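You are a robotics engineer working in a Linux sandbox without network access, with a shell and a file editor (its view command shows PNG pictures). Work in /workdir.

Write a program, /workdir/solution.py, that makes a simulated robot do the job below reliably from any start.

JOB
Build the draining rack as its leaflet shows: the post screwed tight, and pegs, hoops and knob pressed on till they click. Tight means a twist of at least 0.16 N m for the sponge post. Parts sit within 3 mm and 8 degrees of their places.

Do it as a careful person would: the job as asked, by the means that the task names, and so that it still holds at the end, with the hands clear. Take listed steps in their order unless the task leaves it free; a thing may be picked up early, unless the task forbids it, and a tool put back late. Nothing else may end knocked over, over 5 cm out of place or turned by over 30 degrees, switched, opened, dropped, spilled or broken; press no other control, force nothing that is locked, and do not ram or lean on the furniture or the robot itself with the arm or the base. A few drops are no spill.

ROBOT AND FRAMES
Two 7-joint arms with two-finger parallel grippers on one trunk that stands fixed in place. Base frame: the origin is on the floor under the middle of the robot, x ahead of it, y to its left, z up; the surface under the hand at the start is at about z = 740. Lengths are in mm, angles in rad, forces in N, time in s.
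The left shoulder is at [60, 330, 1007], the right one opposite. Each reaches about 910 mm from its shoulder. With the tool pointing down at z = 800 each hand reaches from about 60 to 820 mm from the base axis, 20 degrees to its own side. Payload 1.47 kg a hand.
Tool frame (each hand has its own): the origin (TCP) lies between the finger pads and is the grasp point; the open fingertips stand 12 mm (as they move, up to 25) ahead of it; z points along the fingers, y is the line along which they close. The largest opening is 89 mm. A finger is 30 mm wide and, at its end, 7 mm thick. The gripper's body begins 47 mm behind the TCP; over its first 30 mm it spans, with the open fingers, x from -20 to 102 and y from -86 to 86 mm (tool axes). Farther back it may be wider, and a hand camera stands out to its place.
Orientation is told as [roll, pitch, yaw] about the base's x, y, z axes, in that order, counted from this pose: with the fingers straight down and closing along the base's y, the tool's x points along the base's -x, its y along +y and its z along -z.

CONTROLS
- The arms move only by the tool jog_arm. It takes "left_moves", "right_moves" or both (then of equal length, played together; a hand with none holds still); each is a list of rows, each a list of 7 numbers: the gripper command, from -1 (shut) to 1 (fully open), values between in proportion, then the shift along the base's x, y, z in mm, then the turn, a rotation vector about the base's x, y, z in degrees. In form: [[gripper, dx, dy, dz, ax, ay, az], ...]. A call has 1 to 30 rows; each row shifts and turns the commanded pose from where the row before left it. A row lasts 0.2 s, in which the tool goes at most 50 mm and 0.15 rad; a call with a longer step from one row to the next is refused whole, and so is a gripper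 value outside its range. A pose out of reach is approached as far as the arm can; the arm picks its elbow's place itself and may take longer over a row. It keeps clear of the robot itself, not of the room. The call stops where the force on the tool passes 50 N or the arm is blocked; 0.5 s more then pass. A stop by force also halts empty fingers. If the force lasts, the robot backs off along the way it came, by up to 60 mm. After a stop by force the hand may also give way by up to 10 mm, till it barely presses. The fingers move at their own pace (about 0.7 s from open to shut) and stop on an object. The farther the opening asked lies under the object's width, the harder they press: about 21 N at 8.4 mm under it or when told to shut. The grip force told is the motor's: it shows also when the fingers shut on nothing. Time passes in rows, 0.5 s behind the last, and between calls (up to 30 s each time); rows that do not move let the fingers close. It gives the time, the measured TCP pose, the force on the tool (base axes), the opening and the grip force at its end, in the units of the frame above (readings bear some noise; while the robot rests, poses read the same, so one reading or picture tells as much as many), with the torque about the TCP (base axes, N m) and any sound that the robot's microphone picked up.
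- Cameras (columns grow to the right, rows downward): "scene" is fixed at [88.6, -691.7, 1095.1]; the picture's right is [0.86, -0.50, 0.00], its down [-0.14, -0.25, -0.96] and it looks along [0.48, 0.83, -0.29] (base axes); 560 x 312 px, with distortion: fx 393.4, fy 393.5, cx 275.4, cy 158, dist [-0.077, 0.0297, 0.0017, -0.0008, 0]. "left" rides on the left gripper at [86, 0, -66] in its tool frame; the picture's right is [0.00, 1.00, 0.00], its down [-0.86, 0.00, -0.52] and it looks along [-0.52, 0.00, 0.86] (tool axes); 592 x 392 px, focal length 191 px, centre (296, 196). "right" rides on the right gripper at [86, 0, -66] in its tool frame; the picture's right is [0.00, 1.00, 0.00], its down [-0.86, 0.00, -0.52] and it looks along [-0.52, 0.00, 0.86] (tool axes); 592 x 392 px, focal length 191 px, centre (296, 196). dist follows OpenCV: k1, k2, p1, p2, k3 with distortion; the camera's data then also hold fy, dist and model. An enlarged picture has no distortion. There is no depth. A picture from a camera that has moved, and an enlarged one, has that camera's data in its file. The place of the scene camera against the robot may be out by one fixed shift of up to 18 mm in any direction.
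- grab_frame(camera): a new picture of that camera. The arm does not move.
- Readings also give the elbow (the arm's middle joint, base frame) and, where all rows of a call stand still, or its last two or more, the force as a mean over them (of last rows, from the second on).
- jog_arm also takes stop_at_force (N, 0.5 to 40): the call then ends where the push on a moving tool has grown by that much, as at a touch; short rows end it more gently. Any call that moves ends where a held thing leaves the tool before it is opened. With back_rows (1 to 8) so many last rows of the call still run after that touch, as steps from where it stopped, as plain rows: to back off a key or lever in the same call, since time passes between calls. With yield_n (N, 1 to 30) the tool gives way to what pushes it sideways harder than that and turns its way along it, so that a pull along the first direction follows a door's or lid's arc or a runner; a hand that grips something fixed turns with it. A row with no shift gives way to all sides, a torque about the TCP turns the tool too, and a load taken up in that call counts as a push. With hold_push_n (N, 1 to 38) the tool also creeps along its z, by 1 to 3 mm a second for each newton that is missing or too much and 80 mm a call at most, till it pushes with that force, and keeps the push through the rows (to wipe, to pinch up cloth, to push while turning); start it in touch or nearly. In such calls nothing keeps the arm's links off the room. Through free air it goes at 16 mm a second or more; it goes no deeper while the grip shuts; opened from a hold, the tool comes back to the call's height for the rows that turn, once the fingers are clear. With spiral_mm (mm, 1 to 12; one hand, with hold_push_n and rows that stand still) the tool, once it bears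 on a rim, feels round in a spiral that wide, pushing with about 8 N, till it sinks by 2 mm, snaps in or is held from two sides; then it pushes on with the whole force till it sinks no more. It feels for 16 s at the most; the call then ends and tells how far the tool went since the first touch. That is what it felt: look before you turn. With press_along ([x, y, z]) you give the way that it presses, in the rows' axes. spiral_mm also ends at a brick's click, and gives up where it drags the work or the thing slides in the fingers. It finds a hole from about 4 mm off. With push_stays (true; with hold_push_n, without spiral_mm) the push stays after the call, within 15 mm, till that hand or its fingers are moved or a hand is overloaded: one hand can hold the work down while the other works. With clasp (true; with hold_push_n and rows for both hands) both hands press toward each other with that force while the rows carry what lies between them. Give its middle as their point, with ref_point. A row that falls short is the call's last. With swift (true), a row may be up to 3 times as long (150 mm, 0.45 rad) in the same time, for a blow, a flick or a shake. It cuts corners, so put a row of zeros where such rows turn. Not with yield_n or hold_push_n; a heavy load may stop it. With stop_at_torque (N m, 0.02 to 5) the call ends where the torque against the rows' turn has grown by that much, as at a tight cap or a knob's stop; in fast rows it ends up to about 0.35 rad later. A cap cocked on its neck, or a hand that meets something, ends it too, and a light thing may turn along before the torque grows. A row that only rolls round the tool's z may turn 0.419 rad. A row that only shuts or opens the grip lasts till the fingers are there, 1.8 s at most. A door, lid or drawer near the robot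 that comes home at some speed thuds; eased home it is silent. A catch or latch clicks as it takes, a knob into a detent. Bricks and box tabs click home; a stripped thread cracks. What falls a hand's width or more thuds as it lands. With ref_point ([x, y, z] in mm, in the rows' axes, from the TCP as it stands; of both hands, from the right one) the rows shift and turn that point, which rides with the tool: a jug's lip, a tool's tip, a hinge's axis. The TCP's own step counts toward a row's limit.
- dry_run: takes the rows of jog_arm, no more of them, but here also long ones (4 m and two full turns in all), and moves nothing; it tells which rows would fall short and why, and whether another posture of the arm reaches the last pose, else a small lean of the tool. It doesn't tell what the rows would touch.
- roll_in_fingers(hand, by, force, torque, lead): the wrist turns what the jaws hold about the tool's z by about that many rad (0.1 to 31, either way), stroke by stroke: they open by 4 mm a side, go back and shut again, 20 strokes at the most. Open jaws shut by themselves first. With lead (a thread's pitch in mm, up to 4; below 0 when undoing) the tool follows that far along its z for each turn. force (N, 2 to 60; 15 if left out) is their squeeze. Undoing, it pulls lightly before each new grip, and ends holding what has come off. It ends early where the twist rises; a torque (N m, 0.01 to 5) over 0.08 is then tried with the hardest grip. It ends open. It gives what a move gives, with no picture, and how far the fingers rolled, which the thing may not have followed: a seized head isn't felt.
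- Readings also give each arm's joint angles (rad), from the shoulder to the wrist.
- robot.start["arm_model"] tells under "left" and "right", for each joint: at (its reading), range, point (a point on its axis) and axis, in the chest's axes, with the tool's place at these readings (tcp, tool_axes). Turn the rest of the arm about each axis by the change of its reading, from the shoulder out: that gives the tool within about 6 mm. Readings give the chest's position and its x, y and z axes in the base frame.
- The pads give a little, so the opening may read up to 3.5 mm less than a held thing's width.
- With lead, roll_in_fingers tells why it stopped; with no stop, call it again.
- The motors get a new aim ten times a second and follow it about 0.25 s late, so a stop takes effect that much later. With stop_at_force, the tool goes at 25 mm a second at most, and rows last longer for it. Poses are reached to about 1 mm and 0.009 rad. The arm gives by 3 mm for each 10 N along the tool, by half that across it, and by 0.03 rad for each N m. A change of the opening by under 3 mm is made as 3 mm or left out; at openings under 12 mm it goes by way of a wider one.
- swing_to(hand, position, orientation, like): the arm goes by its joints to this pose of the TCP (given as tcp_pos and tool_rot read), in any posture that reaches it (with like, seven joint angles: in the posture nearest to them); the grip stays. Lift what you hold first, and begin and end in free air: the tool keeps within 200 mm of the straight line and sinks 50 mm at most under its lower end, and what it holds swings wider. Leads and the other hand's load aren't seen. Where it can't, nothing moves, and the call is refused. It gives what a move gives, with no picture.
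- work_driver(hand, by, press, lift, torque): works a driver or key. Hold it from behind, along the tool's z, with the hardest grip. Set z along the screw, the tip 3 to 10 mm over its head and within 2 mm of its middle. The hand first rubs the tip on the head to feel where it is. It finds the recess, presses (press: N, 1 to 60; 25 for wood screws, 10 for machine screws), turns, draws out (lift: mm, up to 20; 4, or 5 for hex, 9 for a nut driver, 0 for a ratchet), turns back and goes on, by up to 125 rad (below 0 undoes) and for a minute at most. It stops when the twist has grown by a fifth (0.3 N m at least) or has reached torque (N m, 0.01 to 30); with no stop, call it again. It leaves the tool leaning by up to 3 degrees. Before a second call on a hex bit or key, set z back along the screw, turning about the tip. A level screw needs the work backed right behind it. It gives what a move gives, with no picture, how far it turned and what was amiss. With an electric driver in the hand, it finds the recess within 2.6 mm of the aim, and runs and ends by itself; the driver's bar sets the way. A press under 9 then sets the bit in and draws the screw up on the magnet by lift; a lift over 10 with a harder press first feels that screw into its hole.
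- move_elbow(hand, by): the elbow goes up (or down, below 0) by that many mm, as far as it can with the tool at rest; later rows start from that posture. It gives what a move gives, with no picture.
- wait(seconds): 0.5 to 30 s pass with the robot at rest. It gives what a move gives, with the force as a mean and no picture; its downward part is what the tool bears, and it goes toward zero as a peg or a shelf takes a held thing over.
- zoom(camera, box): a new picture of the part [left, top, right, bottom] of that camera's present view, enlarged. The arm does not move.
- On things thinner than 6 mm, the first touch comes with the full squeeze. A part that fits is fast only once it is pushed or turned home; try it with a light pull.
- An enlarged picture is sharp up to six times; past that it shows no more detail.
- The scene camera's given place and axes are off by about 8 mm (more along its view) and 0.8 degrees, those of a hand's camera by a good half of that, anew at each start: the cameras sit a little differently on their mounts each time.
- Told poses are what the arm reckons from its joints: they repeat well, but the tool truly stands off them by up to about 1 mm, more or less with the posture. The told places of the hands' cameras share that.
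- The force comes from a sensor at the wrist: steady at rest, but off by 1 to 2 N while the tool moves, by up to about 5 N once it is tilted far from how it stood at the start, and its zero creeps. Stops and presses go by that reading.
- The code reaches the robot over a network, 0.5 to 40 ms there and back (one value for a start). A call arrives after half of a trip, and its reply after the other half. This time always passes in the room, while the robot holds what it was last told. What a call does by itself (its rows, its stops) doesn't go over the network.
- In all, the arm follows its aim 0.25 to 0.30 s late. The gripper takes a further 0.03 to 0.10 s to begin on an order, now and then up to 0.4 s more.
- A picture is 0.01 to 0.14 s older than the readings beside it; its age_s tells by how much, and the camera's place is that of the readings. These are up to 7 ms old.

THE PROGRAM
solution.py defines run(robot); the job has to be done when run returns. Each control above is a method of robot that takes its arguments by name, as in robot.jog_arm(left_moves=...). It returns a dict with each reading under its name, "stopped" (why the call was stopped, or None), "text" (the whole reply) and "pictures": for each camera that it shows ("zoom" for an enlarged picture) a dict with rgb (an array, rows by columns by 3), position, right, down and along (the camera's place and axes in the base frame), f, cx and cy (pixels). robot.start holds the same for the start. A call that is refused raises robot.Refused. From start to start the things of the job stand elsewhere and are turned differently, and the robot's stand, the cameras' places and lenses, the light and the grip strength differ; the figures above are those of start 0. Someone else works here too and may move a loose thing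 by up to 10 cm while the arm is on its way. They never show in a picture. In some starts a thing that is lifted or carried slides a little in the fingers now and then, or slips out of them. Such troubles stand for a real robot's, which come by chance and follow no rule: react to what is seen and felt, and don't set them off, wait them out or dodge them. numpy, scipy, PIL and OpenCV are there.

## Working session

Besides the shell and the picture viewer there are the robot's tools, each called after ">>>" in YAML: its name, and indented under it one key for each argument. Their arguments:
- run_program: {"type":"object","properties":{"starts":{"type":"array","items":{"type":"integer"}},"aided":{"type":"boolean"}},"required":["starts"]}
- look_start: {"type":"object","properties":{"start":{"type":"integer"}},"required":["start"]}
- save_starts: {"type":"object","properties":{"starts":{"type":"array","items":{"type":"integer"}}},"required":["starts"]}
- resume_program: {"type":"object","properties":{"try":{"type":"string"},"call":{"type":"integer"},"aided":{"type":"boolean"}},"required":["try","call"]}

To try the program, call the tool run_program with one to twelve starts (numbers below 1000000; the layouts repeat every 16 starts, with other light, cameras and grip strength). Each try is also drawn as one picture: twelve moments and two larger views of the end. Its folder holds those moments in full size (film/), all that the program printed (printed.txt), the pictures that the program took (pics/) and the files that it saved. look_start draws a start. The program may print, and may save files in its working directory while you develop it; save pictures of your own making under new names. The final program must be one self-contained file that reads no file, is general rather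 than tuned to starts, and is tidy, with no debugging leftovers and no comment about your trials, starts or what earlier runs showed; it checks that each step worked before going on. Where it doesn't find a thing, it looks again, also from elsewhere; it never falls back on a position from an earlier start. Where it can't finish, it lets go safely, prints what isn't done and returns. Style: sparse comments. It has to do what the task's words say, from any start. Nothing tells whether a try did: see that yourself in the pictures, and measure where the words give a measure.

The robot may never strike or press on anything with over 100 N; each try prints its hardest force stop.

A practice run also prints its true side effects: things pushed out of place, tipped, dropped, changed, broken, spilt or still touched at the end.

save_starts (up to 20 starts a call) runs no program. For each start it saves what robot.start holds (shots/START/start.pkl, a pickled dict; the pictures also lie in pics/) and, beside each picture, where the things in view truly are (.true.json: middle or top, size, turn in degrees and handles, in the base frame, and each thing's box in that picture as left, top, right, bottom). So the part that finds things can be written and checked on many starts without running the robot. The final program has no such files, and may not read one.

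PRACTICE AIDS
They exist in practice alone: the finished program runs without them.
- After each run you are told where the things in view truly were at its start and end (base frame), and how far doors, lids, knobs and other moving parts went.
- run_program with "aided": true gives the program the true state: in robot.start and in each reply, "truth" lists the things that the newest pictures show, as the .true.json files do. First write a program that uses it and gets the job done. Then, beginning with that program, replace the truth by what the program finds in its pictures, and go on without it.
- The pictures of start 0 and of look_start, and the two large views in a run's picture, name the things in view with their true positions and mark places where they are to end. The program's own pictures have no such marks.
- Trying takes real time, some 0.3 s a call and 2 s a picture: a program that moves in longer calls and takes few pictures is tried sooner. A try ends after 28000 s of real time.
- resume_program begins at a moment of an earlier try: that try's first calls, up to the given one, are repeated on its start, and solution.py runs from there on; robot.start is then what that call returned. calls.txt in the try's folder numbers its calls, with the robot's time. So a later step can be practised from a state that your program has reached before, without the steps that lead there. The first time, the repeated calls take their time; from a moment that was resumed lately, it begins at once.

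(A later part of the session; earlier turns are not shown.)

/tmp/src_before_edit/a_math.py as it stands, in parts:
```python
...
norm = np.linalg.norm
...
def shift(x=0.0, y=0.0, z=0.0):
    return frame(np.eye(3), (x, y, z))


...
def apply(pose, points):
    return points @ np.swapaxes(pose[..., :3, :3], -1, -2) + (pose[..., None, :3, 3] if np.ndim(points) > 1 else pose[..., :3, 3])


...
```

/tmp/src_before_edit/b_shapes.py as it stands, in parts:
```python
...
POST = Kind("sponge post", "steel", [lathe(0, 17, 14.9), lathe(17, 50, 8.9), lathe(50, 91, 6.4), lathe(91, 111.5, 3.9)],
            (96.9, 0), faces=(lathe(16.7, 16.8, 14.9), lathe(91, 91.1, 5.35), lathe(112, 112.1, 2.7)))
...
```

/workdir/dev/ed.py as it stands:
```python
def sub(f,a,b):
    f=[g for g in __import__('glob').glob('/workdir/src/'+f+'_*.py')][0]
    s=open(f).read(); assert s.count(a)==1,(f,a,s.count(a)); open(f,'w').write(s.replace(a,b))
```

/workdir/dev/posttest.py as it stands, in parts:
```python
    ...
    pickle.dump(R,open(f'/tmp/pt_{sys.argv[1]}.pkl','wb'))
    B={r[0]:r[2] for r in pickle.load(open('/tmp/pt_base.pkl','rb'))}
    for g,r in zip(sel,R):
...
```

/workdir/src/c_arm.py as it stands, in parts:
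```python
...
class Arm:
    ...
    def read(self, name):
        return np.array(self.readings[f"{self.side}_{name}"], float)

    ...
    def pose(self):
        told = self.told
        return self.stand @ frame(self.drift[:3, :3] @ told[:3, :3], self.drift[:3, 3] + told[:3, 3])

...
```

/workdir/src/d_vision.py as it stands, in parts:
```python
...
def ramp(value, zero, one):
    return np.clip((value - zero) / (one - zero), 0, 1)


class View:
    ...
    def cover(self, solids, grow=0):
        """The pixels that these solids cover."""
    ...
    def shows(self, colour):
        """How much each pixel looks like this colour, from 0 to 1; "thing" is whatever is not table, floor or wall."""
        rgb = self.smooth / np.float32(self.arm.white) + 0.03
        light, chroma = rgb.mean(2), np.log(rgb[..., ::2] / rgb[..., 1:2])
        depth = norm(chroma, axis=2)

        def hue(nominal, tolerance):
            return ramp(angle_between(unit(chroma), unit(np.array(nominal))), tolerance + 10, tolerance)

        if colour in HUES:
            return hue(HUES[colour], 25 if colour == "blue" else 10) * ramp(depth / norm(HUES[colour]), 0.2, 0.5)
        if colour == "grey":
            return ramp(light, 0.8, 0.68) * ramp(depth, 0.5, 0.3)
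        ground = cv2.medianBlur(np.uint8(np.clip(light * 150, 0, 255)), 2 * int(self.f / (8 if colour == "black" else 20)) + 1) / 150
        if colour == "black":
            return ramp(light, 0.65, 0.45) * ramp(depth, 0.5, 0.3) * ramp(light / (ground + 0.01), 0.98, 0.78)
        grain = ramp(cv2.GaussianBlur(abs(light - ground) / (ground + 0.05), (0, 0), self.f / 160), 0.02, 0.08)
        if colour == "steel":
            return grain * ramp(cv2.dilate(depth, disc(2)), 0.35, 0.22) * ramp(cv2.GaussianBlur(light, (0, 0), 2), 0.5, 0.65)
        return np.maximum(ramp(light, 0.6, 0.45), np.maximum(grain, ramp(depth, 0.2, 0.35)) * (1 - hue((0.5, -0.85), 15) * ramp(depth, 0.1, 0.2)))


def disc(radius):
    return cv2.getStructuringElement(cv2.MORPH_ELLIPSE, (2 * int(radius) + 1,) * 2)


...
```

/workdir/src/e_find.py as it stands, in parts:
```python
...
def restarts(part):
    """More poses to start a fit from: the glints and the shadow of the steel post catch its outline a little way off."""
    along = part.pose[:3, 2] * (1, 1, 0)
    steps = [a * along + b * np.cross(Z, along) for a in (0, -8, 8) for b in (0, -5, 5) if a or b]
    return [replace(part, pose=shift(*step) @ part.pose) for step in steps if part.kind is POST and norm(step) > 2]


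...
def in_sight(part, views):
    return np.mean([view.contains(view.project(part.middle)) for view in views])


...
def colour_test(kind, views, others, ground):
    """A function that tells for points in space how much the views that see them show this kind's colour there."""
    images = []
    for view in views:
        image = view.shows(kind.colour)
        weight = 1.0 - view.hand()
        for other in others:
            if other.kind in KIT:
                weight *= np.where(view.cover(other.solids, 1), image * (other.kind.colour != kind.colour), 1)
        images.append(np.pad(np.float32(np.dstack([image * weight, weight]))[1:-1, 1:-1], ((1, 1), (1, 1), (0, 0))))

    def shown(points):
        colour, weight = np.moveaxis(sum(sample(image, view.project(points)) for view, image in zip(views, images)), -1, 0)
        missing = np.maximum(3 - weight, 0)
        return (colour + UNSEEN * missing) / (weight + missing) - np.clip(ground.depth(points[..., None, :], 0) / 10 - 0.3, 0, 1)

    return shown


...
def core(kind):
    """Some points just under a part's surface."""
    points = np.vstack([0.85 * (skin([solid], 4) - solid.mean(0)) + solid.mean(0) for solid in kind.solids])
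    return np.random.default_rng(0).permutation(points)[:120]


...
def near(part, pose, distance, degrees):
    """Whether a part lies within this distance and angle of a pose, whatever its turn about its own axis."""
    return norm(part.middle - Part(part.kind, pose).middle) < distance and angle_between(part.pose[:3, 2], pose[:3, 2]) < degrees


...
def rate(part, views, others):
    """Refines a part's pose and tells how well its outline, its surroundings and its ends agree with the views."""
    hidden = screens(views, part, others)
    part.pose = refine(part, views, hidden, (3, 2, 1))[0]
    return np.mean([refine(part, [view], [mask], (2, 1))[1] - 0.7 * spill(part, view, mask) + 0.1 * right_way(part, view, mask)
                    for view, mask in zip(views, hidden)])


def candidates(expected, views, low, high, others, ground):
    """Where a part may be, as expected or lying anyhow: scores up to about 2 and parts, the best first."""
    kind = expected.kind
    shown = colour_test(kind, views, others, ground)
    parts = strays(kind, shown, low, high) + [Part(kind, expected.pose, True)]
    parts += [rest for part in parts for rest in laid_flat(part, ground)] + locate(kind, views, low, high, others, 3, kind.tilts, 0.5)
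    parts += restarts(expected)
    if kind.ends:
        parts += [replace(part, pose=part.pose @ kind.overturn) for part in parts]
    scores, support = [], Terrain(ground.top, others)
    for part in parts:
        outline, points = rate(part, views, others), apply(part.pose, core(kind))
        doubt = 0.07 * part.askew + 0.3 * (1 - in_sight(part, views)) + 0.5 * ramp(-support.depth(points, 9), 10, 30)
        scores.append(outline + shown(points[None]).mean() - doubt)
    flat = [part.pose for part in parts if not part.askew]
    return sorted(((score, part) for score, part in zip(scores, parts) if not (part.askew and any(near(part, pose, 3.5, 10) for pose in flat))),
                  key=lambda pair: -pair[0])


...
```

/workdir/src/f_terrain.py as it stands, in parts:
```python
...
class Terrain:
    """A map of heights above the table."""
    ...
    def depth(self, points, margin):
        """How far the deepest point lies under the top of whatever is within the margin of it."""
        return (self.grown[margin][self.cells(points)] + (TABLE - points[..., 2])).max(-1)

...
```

```bash
cd /workdir && cp -r src dev/src_v1 && python3 - <<'E'
exec(open('/workdir/dev/ed.py').read())
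sub('d','''            return grain * ramp(cv2.dilate(depth, disc(2)), 0.35, 0.22) * ramp(cv2.GaussianBlur(light, (0, 0), 2), 0.5, 0.65)
''','''            glow = cv2.GaussianBlur(light, (0, 0), 2)
            return grain * ramp(cv2.dilate(depth, disc(2)), 0.35, 0.22) * np.maximum(ramp(glow, 0.5, 0.65), ramp(glow / (ground + 0.01), 1.05, 1.25))
''')
sub('e','''                weight *= np.where(view.cover(other.solids, 1), image * (other.kind.colour != kind.colour), 1)
''','''                weight *= np.where(view.cover(other.solids, 1), image * (other.kind.colour != kind.colour), 1)
            elif kind.colour == "steel":        # the leaflet's print resembles its glints
                weight *= 1 - 0.8 * view.cover(other.solids)
''')
E
OMP_NUM_THREADS=1 python3 dev/posttest.py a
```

```text
28_38@671 L 0.97*6/18 0.58(539,-70,16;-1) 0.28(623,-151,16;-1)   <- 1.09*5/14
28_38@680 C 1.36*0/0~   <- 1.37*0/0~
28_41@755 L 1.10*2/1 0.85(554,-569,46;-8)~   <- 1.11*2/1
28_41@764 C 1.33*5/3   <- 1.33*5/3
28_42@1661 L 1.05*0/0 0.65(675,-115,16;-1) 0.62(621,-99,51;-10)~   <- 0.92(777,-66,28;-1)
28_42@1670 C 0.57(776,198,66;-10)~   <- 0.94(775,194,67;-10)~
28_42@1681 C 0.60(718,192,52;-10)~   <- 0.88(784,206,37;-2)~
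28_42@1690 C 1.01*0/0   <- 0.84(777,-46,28;-1)
28_42@1740 L 1.08*3/0 0.66(673,-116,16;-1) 0.23(630,-49,55;10)   <- 0.97(776,-46,28;-1)
28_43@799 L 1.00*14/21~ 0.69(636,-142,67;10) 0.60(651,-111,28;-1)   <- 0.96*19/23~
28_43@808 C 1.49*0/0   <- 1.49*0/0
29_47@522 L 0.88(828,650,120;4)~ 0.86(880,706,16;-1) 0.79(786,711,16;-1)   <- 0.93(870,728,44;9)~
29_47@531 C 0.78(796,675,46;9)~   <- 0.79(793,675,54;9)~
29_47@540 C 0.72(883,680,16;-1)   <- 0.80(877,746,22;-3)~
29_47@549 C 0.78(885,539,16;-1)   <- 0.78(885,539,16;-1)
29_47@558 C 0.82(797,538,16;-1)   <- 0.83(796,538,16;-1)
30_63@636 L 1.19*1/0 0.77(627,-144,67;10) 0.20(607,-72,16;-1)   <- 1.11*1/0
30_63@645 C 1.20*0/0   <- 1.22*0/0
30_63@654 C 0.70*0/0   <- 0.87(782,-91,31;0)~
30_63@663 C 0.85*1/0   <- 0.88*1/0
30_63@672 C 0.47(792,154,55;-5)~   <- 0.78(790,141,35;-3)~
31_48@751 L 1.04*1/1 0.87(601,-44,62;10)~ 0.18(582,-117,16;-1)   <- 1.07*1/1
31_48@760 C 1.26*0/0   <- 1.25*0/0
31_48@769 C 1.35*0/0   <- 1.34*0/0
31_48@778 C 0.42(719,-161,62;-10)~   <- 0.73(748,-112,28;-1)
31_48@787 C 0.59(759,68,50;-3)~   <- 0.86(754,27,39;-3)~
31_50@733 L 1.06*1/0 0.80(674,-158,62;-9)~ 0.65(854,-314,16;-1)   <- 0.90(794,39,41;-4)~
31_50@742 C 0.53(797,39,51;-6)~   <- 0.91(800,52,38;-2)~
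31_50@751 C 1.27*0/0   <- 1.13*0/3
31_50@760 C 0.58(781,-72,84;-9)~   <- 0.85(797,-74,35;-1)~
31_50@769 C 0.58(801,-249,39;-2)~   <- 0.87(792,-228,36;3)~
31_51@618 L 1.05*4/5~ 1.00(548,-159,48;7)~ 0.71(860,-292,16;-1)   <- 1.08*4/6~
31_51@627 C 1.14*16/15~   <- 1.09*17/14~
31_51@636 C 1.31*3/3~   <- 1.23*4/1~
31_51@645 C 0.48(818,-285,16;-1)   <- 0.68(786,-243,142;-10)~
31_51@676 C 1.17*5/6~   <- 1.18*10/9~
32_65@641 L 1.20*1/0 0.66(564,-86,48;6)~ 0.60(613,-97,43;-6)~   <- 1.20*1/0
32_65@653 C 1.50*0/0   <- 1.50*0/0
32_65@662 C 0.59(739,-34,42;-2)~   <- 0.87(739,-128,28;-1)
32_65@673 C 0.64(738,-59,28;-1)   <- 0.86(738,-109,28;-1)
32_65@704 C 1.51*0/0   <- 1.51*0/0
32_70@605 L 1.35*3/0   <- 1.35*5/2
32_70@614 C 1.34*0/0   <- 1.41*2/0
32_70@644 C 1.37*0/0   <- 1.37*0/0
36_75@673 L 1.34*0/0 0.76(495,-8,55;10)   <- 1.37*0/0
36_75@682 C 1.63*0/0   <- 1.63*0/0
38_75@668 L 1.35*0/1 0.78(491,-8,55;10)   <- 1.35*0/1
38_75@680 C 1.56*0/0   <- 1.56*0/0
39_84@713 L 1.18*1/1 0.92(648,-415,48;-7)~ 0.91(613,-206,55;10)   <- 1.12*3/1
39_84@725 C 1.34*2/0   <- 1.34*2/0
39_84@737 C 0.41(724,-96,48;10)~   <- 0.78(770,-51,28;-1)
39_84@749 C 1.29*3/0   <- 1.28*4/0
39_84@795 C 1.40*3/0   <- 1.40*3/0
39_86@575 L 1.28*0/2   <- 1.27*0/2
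39_86@587 C 1.28*3/1   <- 1.30*0/1
39_86@633 C 1.38*1/0   <- 1.38*1/0
39_87@609 L 1.48*2/0 0.29(613,-217,16;-1)   <- 1.49*1/0
39_87@621 C 1.56*0/0   <- 1.56*0/0
39_89@924 L 1.33*0/2 1.04(447,-95,55;10) 0.44(522,-153,16;-1)   <- 1.28*0/1
39_89@936 C 1.55*0/0   <- 1.54*0/0
39_89@965 L 1.19*9/7~ 0.19(526,-201,16;-1) 0.14(412,-113,74;-1)   <- 1.29*1/0
39_89@977 C 1.46*2/0   <- 1.46*2/0
39_89@1024 C 1.49*0/0   <- 1.49*0/0
39_90@650 L 1.41*1/0 0.69(636,-390,55;10)   <- 1.41*1/0
39_90@662 C 1.59*0/0   <- 1.59*0/0
41_94@709 L 1.26*2/3 0.20(564,-161,16;-1) -0.02(477,-175,62;0)   <- 1.27*2/3
41_94@721 C 1.48*0/0   <- 1.48*0/0
41_94@767 C 1.45*0/0   <- 1.45*0/0
44_134@634 L 1.00*1/0 0.66(617,-113,28;-1) 0.51(815,-232,47;9)~   <- 0.87(746,35,46;-4)~
44_134@646 C 0.47(733,21,61;10)~   <- 0.89(748,48,43;-3)~
44_134@671 C 0.77*5/15~   <- 1.08*1/0
44_129@841 L 0.74(633,-109,28;-1) 0.71(629,-157,53;-10)~ 0.69(642,-71,67;10)   <- 0.75(745,115,44;-6)~
44_129@854 C 0.45(732,92,58;10)~   <- 0.77(748,138,51;3)~
44_129@866 C 0.76(650,-72,85;10)~   <- 0.82(647,-75,67;10)
44_129@878 C 1.18(649,-72,67;10)   <- 1.14(649,-72,67;10)
44_129@891 C 0.53(736,-135,78;9)~   <- 0.80(791,-136,165;9)~
44_130@678 L 1.01(685,-159,28;-1) 0.70(850,-313,16;-1) 0.38(682,-206,55;10)   <- 1.06(686,-156,28;-1)
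44_130@691 C 1.32(685,-157,28;-1)   <- 1.30(685,-157,28;-1)
44_130@703 C 0.88(729,-159,67;10)   <- 0.83(790,-216,28;-1)
44_130@716 C 0.55(893,-305,28;-2)~   <- 0.89(795,-243,28;-1)
44_130@762 C 0.51(788,39,66;-10)~   <- 0.91(795,57,62;7)~
3.2065588397744262
```

```bash
cd /workdir && python3 - <<'E'
exec(open('/workdir/dev/ed.py').read())
sub('e','''    along = part.pose[:3, 2] * (1, 1, 0)
    steps = [a * along + b * np.cross(Z, along) for a in (0, -8, 8) for b in (0, -5, 5) if a or b]
    return [replace(part, pose=shift(*step) @ part.pose) for step in steps if part.kind is POST and norm(step) > 2]
''','''    along = part.pose[:3, 2] * (1, 1, 0) + 0.7 * X * (part.astray and part.pose[2, 2] > 0.99)
    steps = [a * along + b * np.cross(Z, along) for a in (0, -8, 8) for b in (0, -5, 5) if a or b]
    return [replace(part, pose=shift(*step) @ part.pose) for step in steps if part.kind is POST and norm(step) > 2]
''')
sub('e','''    kind = expected.kind
    shown = colour_test(kind, views, others, ground)
''','''    def score(part):
        outline, points = rate(part, views, others), apply(part.pose, core(kind))
        doubt = 0.07 * part.askew + 0.3 * (1 - in_sight(part, views)) + 0.5 * ramp(-support.depth(points, 9), 10, 30)
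        return outline + shown(points[None]).mean() - doubt

    kind, support = expected.kind, Terrain(ground.top, others)
    shown = colour_test(kind, views, others, ground)
''')
sub('e','''    scores, support = [], Terrain(ground.top, others)
    for part in parts:
        outline, points = rate(part, views, others), apply(part.pose, core(kind))
        doubt = 0.07 * part.askew + 0.3 * (1 - in_sight(part, views)) + 0.5 * ramp(-support.depth(points, 9), 10, 30)
        scores.append(outline + shown(points[None]).mean() - doubt)
    flat = [part.pose for part in parts if not part.askew]
    return sorted(((score, part) for score, part in zip(scores, parts) if not (part.askew and any(near(part, pose, 3.5, 10) for pose in flat))),
                  key=lambda pair: -pair[0])
''','''    scores = {part: score(part) for part in parts}
    for rest in sorted((part for part in parts if not part.askew), key=scores.get)[-3:]:
        scores.update((part, score(part)) for part in restarts(rest))
    flat = [part.pose for part in scores if not part.askew]
    return [(scores[part], part) for part in sorted(scores, key=scores.get, reverse=True)
            if not (part.askew and any(near(part, pose, 3.5, 10) for pose in flat))]
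''')
E
sed -i 's/pt_base.pkl/pt_%s.pkl'"'"'%__import__("os").environ.get("B","base")+'"'"'/' dev/posttest.py; B=a OMP_NUM_THREADS=1 python3 dev/posttest.py b | awk '{a=$3; sub(/[*(].*/,"",a); b=$NF; sub(/[*(].*/,"",b); if (a-b>0.03||b-a>0.03||NF==1) print}'
```

```text
28_38@671 L 1.00*5/17 0.58(539,-70,16;-1) 0.28(623,-151,16;-1)   <- 0.97*6/18
28_42@1690 C 1.13*0/0   <- 1.01*0/0
28_42@1740 L 1.14*1/0 0.66(673,-116,16;-1) 0.23(630,-49,55;10)   <- 1.08*3/0
28_43@799 L 1.07*8/7 0.71(639,-141,67;10) 0.62(646,-105,28;-1)   <- 1.00*14/21~
29_47@522 L 0.91(881,695,16;-1) 0.88(828,650,120;4)~ 0.79(786,711,16;-1)   <- 0.88(828,650,120;4)~
29_47@549 C 0.84(886,530,16;-1)   <- 0.78(885,539,16;-1)
30_63@636 L 1.22*2/0 0.77(627,-144,67;10) 0.20(607,-72,16;-1)   <- 1.19*1/0
30_63@663 C 0.90*2/0   <- 0.85*1/0
31_48@751 L 1.07*3/2 0.87(601,-44,62;10)~ 0.18(582,-117,16;-1)   <- 1.04*1/1
31_50@769 C 0.61(794,-247,28;-1)   <- 0.58(801,-249,39;-2)~
32_65@662 C 0.63(733,-17,16;-1)   <- 0.59(739,-34,42;-2)~
32_65@673 C 0.67(737,-53,28;-1)   <- 0.64(738,-59,28;-1)
32_70@614 C 1.38*1/1   <- 1.34*0/0
32_70@644 C 1.41*5/1   <- 1.37*0/0
39_89@965 L 1.29*2/3 0.26(521,-199,16;-1) 0.14(412,-113,74;-1)   <- 1.19*9/7~
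44_134@671 C 1.10*1/0   <- 0.77*5/15~
44_129@841 L 1.15(649,-72,67;10) 0.76(623,-156,67;10) 0.74(633,-109,28;-1)   <- 0.74(633,-109,28;-1)
44_129@866 C 1.28(650,-72,67;10)   <- 0.76(650,-72,85;10)~
44_130@678 L 1.13(686,-154,28;-1) 0.70(850,-313,16;-1) 0.38(682,-206,55;10)   <- 1.01(685,-159,28;-1)
44_130@716 C 0.65(938,-305,16;-1)   <- 0.55(893,-305,28;-2)~
4.123654165385682
```

```bash
cd /workdir && md5sum solution.py dev/final_v1.py && wc -l solution.py src/*.py && diff -r dev/src_v1 src
```

```text
176b92630d78b31209b27264909f1dca  solution.py
176b92630d78b31209b27264909f1dca  dev/final_v1.py
  2023 solution.py
    95 src/a_math.py
   163 src/b_shapes.py
   235 src/c_arm.py
   164 src/d_vision.py
   328 src/e_find.py
    87 src/f_terrain.py
   238 src/g_plan.py
   715 src/h_job.py
  4048 total
diff -r dev/src_v1/d_vision.py src/d_vision.py
71c71,72
<             return grain * ramp(cv2.dilate(depth, disc(2)), 0.35, 0.22) * ramp(cv2.GaussianBlur(light, (0, 0), 2), 0.5, 0.65)
---
>             glow = cv2.GaussianBlur(light, (0, 0), 2)
>             return grain * ramp(cv2.dilate(depth, disc(2)), 0.35, 0.22) * np.maximum(ramp(glow, 0.5, 0.65), ramp(glow / (ground + 0.01), 1.05, 1.25))
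diff -r dev/src_v1/e_find.py src/e_find.py
77c77
<     along = part.pose[:3, 2] * (1, 1, 0)
---
>     along = part.pose[:3, 2] * (1, 1, 0) + 0.7 * X * (part.astray and part.pose[2, 2] > 0.99)
125a126,127
>             elif kind.colour == "steel":        # the leaflet's print resembles its glints
>                 weight *= 1 - 0.8 * view.cover(other.solids)
223c225,230
<     kind = expected.kind
---
>     def score(part):
>         outline, points = rate(part, views, others), apply(part.pose, core(kind))
>         doubt = 0.07 * part.askew + 0.3 * (1 - in_sight(part, views)) + 0.5 * ramp(-support.depth(points, 9), 10, 30)
>         return outline + shown(points[None]).mean() - doubt
> 
>     kind, support = expected.kind, Terrain(ground.top, others)
230,237c237,242
<     scores, support = [], Terrain(ground.top, others)
<     for part in parts:
<         outline, points = rate(part, views, others), apply(part.pose, core(kind))
<         doubt = 0.07 * part.askew + 0.3 * (1 - in_sight(part, views)) + 0.5 * ramp(-support.depth(points, 9), 10, 30)
<         scores.append(outline + shown(points[None]).mean() - doubt)
<     flat = [part.pose for part in parts if not part.askew]
<     return sorted(((score, part) for score, part in zip(scores, parts) if not (part.askew and any(near(part, pose, 3.5, 10) for pose in flat))),
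<                   key=lambda pair: -pair[0])
---
>     scores = {part: score(part) for part in parts}
>     for rest in sorted((part for part in parts if not part.askew), key=scores.get)[-3:]:
>         scores.update((part, score(part)) for part in restarts(rest))
>     flat = [part.pose for part in scores if not part.askew]
>     return [(scores[part], part) for part in sorted(scores, key=scores.get, reverse=True)
>             if not (part.askew and any(near(part, pose, 3.5, 10) for pose in flat))]
```

```bash
cd /workdir && sed -n 1,360p src/h_job.py
```

```text
# ---------------------------------------------------------------- the job

SURVEY = [(480, 15, 110, -470), (650, 25, 110, -470), (650, 25, 320, -300), (650, 25, 520, -110), (480, 15, 520, -110), (480, 15, 320, -300)]
TWIST = 0.25                # N m; the post is tight from 0.16 on
SLIDES = [np.array([(x, 0, z, 0, swing, 0) for x in (0, -7, 7) for z in (0, -6, -12, 6) for swing in swings])
          for swings in ((0, -0.15, 0.15), (-0.3, 0.3, -0.45, 0.45))]
POKES = [STILL] + [shift(*radius * spin(Z * angle)[0]) for radius, count in ((1.9, 6), (3.6, 12)) for angle in np.arange(count) * 2 * np.pi / count]


def overhead(x, y, lean=0.0, z=1000.0):
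    return join(np.array([x, y, z, 0, -np.radians(lean), np.pi]))


@lru_cache(None)
def part_skin(kind):
    return skin(kind.solids, 7)


class Job:
    def __init__(self, robot):
        readings = dict(robot.start)
        self.arms = [Arm(robot, readings, side) for side in ("left", "right")]
        self.planner = Planner(self.arms)
        self.base = self.leaflet = self.clutter = self.area = self.bounds = None
        self.loose = []
        self.fitted = []        # seats that have their part
        self.tight = False      # whether the post is
        self.unheard = 0        # clicks that did not come, however hard the parts were pressed
        self.lost = None        # a part that isn't where it was last known to be
        self.found = None       # the part that was last found by a search
        self.misses = []        # poses at which the fingers found nothing, or which they can't reach
        self.busy = None        # the arm at work
        self.move = None        # the move that it is making
        self.hold = None        # the pose, in its tool's frame, of the part that it holds

    # ------------------------------------------------------------ knowing where things are

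    def rack(self):
        return [Part(seat.kind, self.base @ seat.pose) for seat in self.fitted]

    def clicks_due(self):
        return sum(seat.click for seat in self.fitted) - sum(arm.clicks for arm in self.arms) - self.unheard

    def fixtures(self):
        return [Part(BASE, self.base), self.leaflet]

    def things(self, *but):
        return self.fixtures() + self.rack() + [part for part in self.loose if part not in but]

    def terrain(self, *but):
        return Terrain(self.clutter, self.things(*but))

    def survey(self, z, nearer=0):
        self.park()
        views = []
        for x, lean, *sides in SURVEY:
            move_both(self.arms, [overhead(x - nearer, y, lean, z) for y in sides])
            views += [arm.look() for arm in self.arms]
        move_both(self.arms, [arm.parking for arm in self.arms])
        for arm in self.arms:
            arm.rest()
        return views

    def get_bearings(self):
        for z in (1000, 970, 1030):
            views = self.survey(z)
            for arm in self.arms:
                arm.white = table_colour([view for view in views if view.arm is arm])
            quality, base = find_base(views, (400, -400), (880, 400))
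            if quality > 0.25:
                break
        else:
            raise Trouble("the base is not to be seen")
        seen = [calibrate(arm, [view for view in views if view.arm is arm], base) for arm in self.arms]
        self.base = frame(seen[0][:3, :3], (*np.mean(seen, 0)[:2, 3], TABLE))
        for arm, pose in zip(self.arms, seen):
            arm.stand = shift(*(self.base - pose)[:3, 3])
        self.leaflet = Part(LEAFLET, find_leaflet(views, self.base))
        self.bounds = self.base[:2, 3] - (310, 390), self.base[:2, 3] + (290, 530)
        for kind, count in KIT.items():
            self.loose += locate(kind, views, *self.bounds, self.things(), count, kind.tilts[:1], 0.7)
        self.area = np.array([self.base[:2, 3]] + [part.middle[:2] for part in self.loose])
        self.clutter = clutter_map(views, self.things(), self.area[:, 0].min() - 20)

    def hover(self, spot, x=-20, y=0):
        """Brings a hand to where it sees a place from well above."""
        if self.hold is None:
            self.employ(self.busy if self.busy and spot[1] * self.busy.outward > -150 else self.arms[int(spot[1] < 0)], 89)
        self.travel(self.busy, overhead(np.clip(spot[0] + x, 300, 690), spot[1] + y, 25, 940))
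        return self.busy

    def views_over(self, spot, points=None):
        """Three pictures of a place; enlarged ones, if points are given."""
        return [self.hover(spot, x, y).look(points, 30) for x, y in ((-20, -70), (-20, 70), (-120, 0))]

    def lose(self, part):
        self.loose.remove(part)
        self.lost = part

    def search(self):
        """Looks for the lost part, first round about and then all over the table, and closely at whatever might be it."""
        tall = self.clutter * (self.clutter > 40)       # what is lower may be the part itself, overlooked at first
        spot, ground, others = self.lost.middle[:2], Terrain(tall, self.fixtures()), self.things()[1:]
        best, found = 0, None
        for nearer, enough in ((None, 1.55), (0, 1.25), (150, 0)):
            views = self.views_over(spot) if nearer is None else self.survey(985, nearer)
            low, high = (spot - 190, spot + 190) if nearer is None else np.add(self.bounds, [[-100], [100]])
            tried = []
            for score, guess in candidates(self.lost, views, low, high, others, ground):
                if best < 1.55 and score > 0.6 and len(tried) < 4 and not any(near(guess, pose, 40, 181) for pose in tried):
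                    tried.append(guess.pose)
                    middle = guess.middle[:2]
                    close = self.views_over(middle, np.vstack(guess.solids))
                    score, part = candidates(guess, close, middle - 60, middle + 60, others, ground)[0]
                    score = score * (score > 1.1) - 0.4 * sum(near(part, pose, 20, 181) for pose in self.misses)
                    if score > best:
                        best, found = score, part
            if best > enough:
                self.lost, self.found = None, found
                self.loose.append(found)
                self.clutter = np.where(Terrain(0 * tall, [found]).grown[15] > 0, tall, self.clutter)
                return
        raise Trouble(f"the {self.lost.kind.name} is nowhere to be seen")

    def sight_part(self, arm, part):
        """Corrects a loose part's pose by a close look."""
        view = arm.look(np.vstack(part.solids), 25)
        hidden = screens([view], part, self.things(part))
        pose, quality = max((refine(start, [view], hidden) for start in [part] + restarts(part)), key=lambda result: result[1])
        if quality < (0.15 if part is self.found else 0.35):
            return False
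        part.pose = pose
        if part is self.found and right_way(part, view, hidden[0]) < -0.4:
            part.pose, self.found = pose @ part.kind.overturn, None
        if part.kind.marks and part.pose[2, 2] > 0.9:
            part.pose = true_turn(part, view, hidden[0])
            part.pose = refine(part, [view], hidden, (2, 1))[0]
        return True

    def sight_load(self, view):
        """Corrects the pose of the part in the hand, which may have slid along the pads or swung between them."""
        def hold(x):
            return self.hold @ centre @ nudge(x) @ inv(centre)

        kind, centre, hidden = self.move.part.kind, self.move.grip.centre, view.hand(body=False)
        eye = apply(inv(self.hold), LENS[:3, 3])
        looks = [(kind.solids, kind.colour, 0.08)] + [([face], "white", 0.15) for face in kind.faces if face[0, 2] < eye[2] - 25]
        outlines = [Outline(view, solids, colour, lambda x: view.tool @ hold(x), hidden, error) for solids, colour, error in looks]
        spread = np.array([2.5, 0.4, 1.2, 0.08 if kind is HOOP else 0.008, 0.05, 0.008])
        x, quality = fit(outlines, spread, (5, 3, 2, 1))
        for slides in SLIDES:
            if quality < 0.8:
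                fits = [fit(outlines, spread * (2, 1, 4, 1, 3, 1), (5, 3, 2, 1), slide) for slide in slides]
                fits = [(x, quality)] + [(y, share - 0.1 - 0.01 * norm(y / spread)) for y, share in fits]
                x, quality = max(fits, key=lambda result: result[1])
        if quality < (0.55 if kind in (PEG, HOOP) else 0.3):
            return False
        self.hold = hold(x)
        return True

    def sight_rack(self, view, reaches=(4, 2, 1)):
        """Corrects the base's pose by its studs, its ring and the parts on it; gives the share of them that agree, if it is enough."""
        def place(x):
            return self.base @ nudge([*x[:3], 0, 0, x[3]])

        load = [] if self.hold is None else [Part(self.move.part.kind, view.tool @ self.hold)]
        rack = self.rack()
        close = load + rack + [part for part in self.loose if norm(part.middle - self.base[:3, 3]) < 300]
        hidden = view.hand() | view.cover([solid for part in close for solid in part.solids], 1 + view.f / 150)
        outlines = [Outline(view, solids, "white", place, hidden, 0.08) for solids in (STUD_TOPS, RING_TOP)]
        for part, seat in zip(rack, self.fitted):
            hidden = screens([view], part, [other for other in close if other is not part])[0]
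            outlines.append(Outline(view, placed(seat.pose, seat.kind.solids), seat.kind.colour, place, hidden, 0.2))
        x, quality = fit(outlines, (reaches[0], reaches[0], 1.2, 0.005 * reaches[0]), reaches)
        if quality < 0.35:
            return 0
        self.base = place(x)
        return quality

    def find_rack(self):
        """Finds the base again after it has been moved."""
        before, spot = self.base, self.base[:2, 3]
        views = self.views_over(spot)
        starts, fits = [before, follow_base(views, before, self.fitted)], [(0.7, before)]
        starts += [pose for pose in alike(BASE, find_base(views, spot - 130, spot + 130)[1]) if pose[:3, 0] @ before[:3, 0] > 0]
        for start in starts:
            self.base = start
            quality = sum(self.sight_rack(view, (8, 5, 3, 2)) for view in views)
            fits.append((quality, self.base))
        quality, self.base = max(fits, key=lambda result: result[0])
        if self.base is before:
            raise Trouble("the base is not to be seen")

    def check_rack(self, arm, points, margin):
        """Corrects the base's pose by a close look at some points, or from farther off if that shows too little."""
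        view, before, pose, opening = arm.look(points, margin), self.base, arm.pose, arm.asked
        if not self.sight_rack(view):
            self.find_rack()
            if norm(apply(self.base @ inv(before), points) - points, axis=1).max() > 5:
                raise Trouble("the base has moved")
            self.employ(arm, opening)
            self.travel(arm, pose)
        return view

    def sits(self, seat):
        """Whether a look shows the part in its seat."""
        arm, spot = self.busy, (self.base @ seat.pose)[:2, 3]
        if arm and norm(arm.pose[:2, 3] - spot) < 80 and arm.pose[2, 3] < 930:
            self.travel(arm, shift(z=25) @ arm.pose @ shift(z=-30), arm.pose)
        else:
            arm = self.hover(spot)
        view = self.check_rack(arm, apply(self.base @ seat.pose, np.vstack(seat.kind.solids)), 55)
        part = Part(seat.kind, self.base @ seat.pose)
        others = [other for other in self.things() if norm((other.pose - part.pose)[:2, 3]) > 3 or (other.pose - part.pose)[2, 3] > 1]
        solids, hidden = seat.kind.solids[-1:] if seat.kind is DIVIDER else seat.kind.solids, screens([view], part, others)[0]
        outline = Outline(view, solids, seat.kind.colour, moved(part.pose, part.pose[:3, 3]), hidden)
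        x, quality = fit([outline], (2, 2, 2, 0.03, 0.03, 0), (4, 3, 2, 1))
        inside = view.cover(placed(outline.place(x), solids)) > hidden
        if quality > 0.25 and quality + view.shows(seat.kind.colour)[inside].mean() > 0.7 and norm(x[:3] / (3.5, 3.5, 7)) < 1:
            return True
        self.fitted.remove(seat)
        self.lost = part
        self.search()
        if near(self.found, part.pose, 4, 8):
            self.loose.remove(self.found)
            self.fitted.append(seat)
        return seat in self.fitted

    # ------------------------------------------------------------ getting about

    def route(self, arm, goal):
        """A path up, over whatever is in the way, and down to where the hand is still clear above a tool pose."""
        terrain = self.terrain()
        points = np.vstack(hand_skin(round(arm.opening), round(arm.asked if self.hold is None else arm.opening)))
        if self.hold is not None:
            points = np.vstack([points, apply(self.hold, part_skin(self.move.part.kind))])
        start, change = arm.course(goal)
        way = start + change * np.linspace(0, 1, 4 * int(duration(change)) + 5)[:, None]
        poses = join(way)
        wrists = np.stack([arm.wrist(poses), arm.follow(poses[None], arm.read("joint angles"))[2][0]], 1)
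        depth = np.maximum(terrain.depth(apply(poses, points), 22), terrain.depth(wrists, "wrist") + 45)
        top, gone = way[:, 2] + np.maximum(depth + 15, 0), np.linspace(0, norm(change[:2]), len(way))
        leeway = np.minimum(np.minimum(gone, gone[::-1]), 40)       # on the way, the arm cuts corners
        top = np.maximum(top, (top * (abs(gone - gone[:, None]) < leeway[:, None])).max(1)) + 0.4 * leeway
        way[:, 2] = np.minimum(np.maximum.accumulate(top), np.maximum.accumulate(top[::-1])[::-1])
        reach = arm.wrist(join(way)) - arm.pivots[0]
        way[:, :2] -= 1.1 * unit(reach[:, :2]) * np.maximum(norm(reach, axis=1, keepdims=True) - STRETCH + 4, 0)
        return np.concatenate([paced([start, way[0]], 1.5), paced(way)[1:]])

    def go(self, arm, *goals):
        """Takes the route to the first of some goals that the arm can get to; tells whether there is one."""
        for goal in goals:
            path = self.route(arm, goal)
            if arm.reaches(path):
                stopped = arm.jog(arm.rows(path))
                self.check_load()
                if stopped or norm((arm.pose - path[-1])[:3, 3]) > 12:
                    self.planner.failed.append((arm, goal))
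                    raise Trouble(f"the {arm.side} hand did not get through ({stopped or 'it fell short'})")
                return True
        return False

    def unwind(self, arm):
        """Frees an arm whose joints are at their ends: lifts the hand, upright, draws it back as far as it will go, and rests."""
        x, y, *_, twist = split(arm.pose)
        goals = [join(np.array([x, y, 1010, 0, 0, twist + by])) for by in (0, 0.7, -0.7)]
        arm.move(next((goal for goal in goals if arm.reaches(arm.line(goal))), goals[0]))
        if arm.pose[2, 3] < 930:
            raise Trouble(f"the {arm.side} hand does not come up")
        arm.move(frame(arm.pose[:3, :3], arm.parking[:3, 3]))
        arm.rest()
        self.check_load()

    def travel(self, arm, *goals):
        """Goes to the first of some goals that the arm can get to, if need be by way of its resting posture."""
        if self.go(arm, *goals):
            return
        if not arm.rested:
            self.unwind(arm)
            if self.go(arm, *goals):
                return
        self.planner.failed.append((arm, goals[-1]))
        raise Trouble(f"the {arm.side} hand can't get there")

    def rise(self):
        if self.busy and not self.go(self.busy, self.busy.pose):
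            self.unwind(self.busy)

    def park(self):
        if self.busy:
            self.rise()
            self.busy.asked = 89.0
            self.travel(self.busy, self.busy.parking)
            self.busy.rest()
        self.busy = None

    def employ(self, arm, opening):
        """Gets an empty hand ready, with the other one out of its way."""
        if self.busy is arm:
            self.rise()
        else:
            self.park()
        self.busy, arm.asked = arm, float(opening)

    def check_load(self):
        if self.hold is not None and self.busy.opening < min(0.5 * self.move.grip.width, 8):
            self.lost, self.hold = Part(self.move.part.kind, self.busy.pose @ self.hold), None
            self.planner.failed.append((self.busy, self.move.pick))
            raise Trouble(f"the {self.lost.kind.name} has slipped out of the fingers")

    # ------------------------------------------------------------ handling parts

    def rests(self, kind, terrain, tilts, avoid=()):
        spots = terrain.free_spots(self.area, self.base[:2, 3] - (170, 0), 3, avoid)
        return [shift(*spot) @ turn(Z, yaw) @ kind.rest(tilt) for spot in spots for tilt in tilts for yaw in kind.turns(tilt, 45)]

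    def plan(self, part, seat, detour, *without):
        terrain = self.terrain(part, *without)
        rests = self.rests(part.kind, terrain, part.kind.tilts[:2]) if detour else ()
        return self.planner.plan(part, terrain, self.busy, self.base @ seat.pose, rests)

    def clearing(self, spots, parts, possible):
        """A move that takes one of some parts away from some spots, where something is only possible without it."""
        def distance(part):
            return min(norm((part.middle - spot)[:2]) for spot in spots) - 2 * (part.middle[2] - TABLE)

        blocking = sorted(parts, key=distance)[:5]
        if not (blocking and possible(blocking)):
            return None
        for part in blocking[::-1]:
            others = [other for other in blocking if other is not part]
            if others and possible(others):
                blocking = others
        for part in blocking:
            terrain = self.terrain(part)
            move = self.planner.plan(part, terrain, self.busy, None, self.rests(part.kind, terrain, part.kind.tilts[:2], spots))
            move = move if np.isfinite(move.cost) else part.astray and self.planner.improvise(part, terrain)
            if move:
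                return move
        return None

    def choose(self, parts, seat):
        """The best next move for filling a seat. If every part for it is hemmed in: moving a neighbour, or any grip that fits."""
        for detour, most in ((False, 6), (True, 12)):
            best = min((self.plan(part, seat, detour) for part in parts), key=lambda move: move.cost)
            if best.cost < most:
                return best
        for part in parts:
            move = self.clearing([part.middle, (self.base @ seat.pose)[:3, 3]], [other for other in self.loose if other is not part],
                                 lambda without: self.plan(part, seat, True, *without).cost < min(best.cost - 4, 30))
            if move:
                return move
        if best.cost < 20:
            return best
        moves = (self.planner.improvise(part, self.terrain(part)) for part in parts)
        return next(filter(None, moves), best if np.isfinite(best.cost) else None)

    def reach(self, things, tools, openings, *stages):
        """The best arm and tool pose for a motion among some things. A loose part that is in its way has to be moved first."""
        def best(without=()):
```

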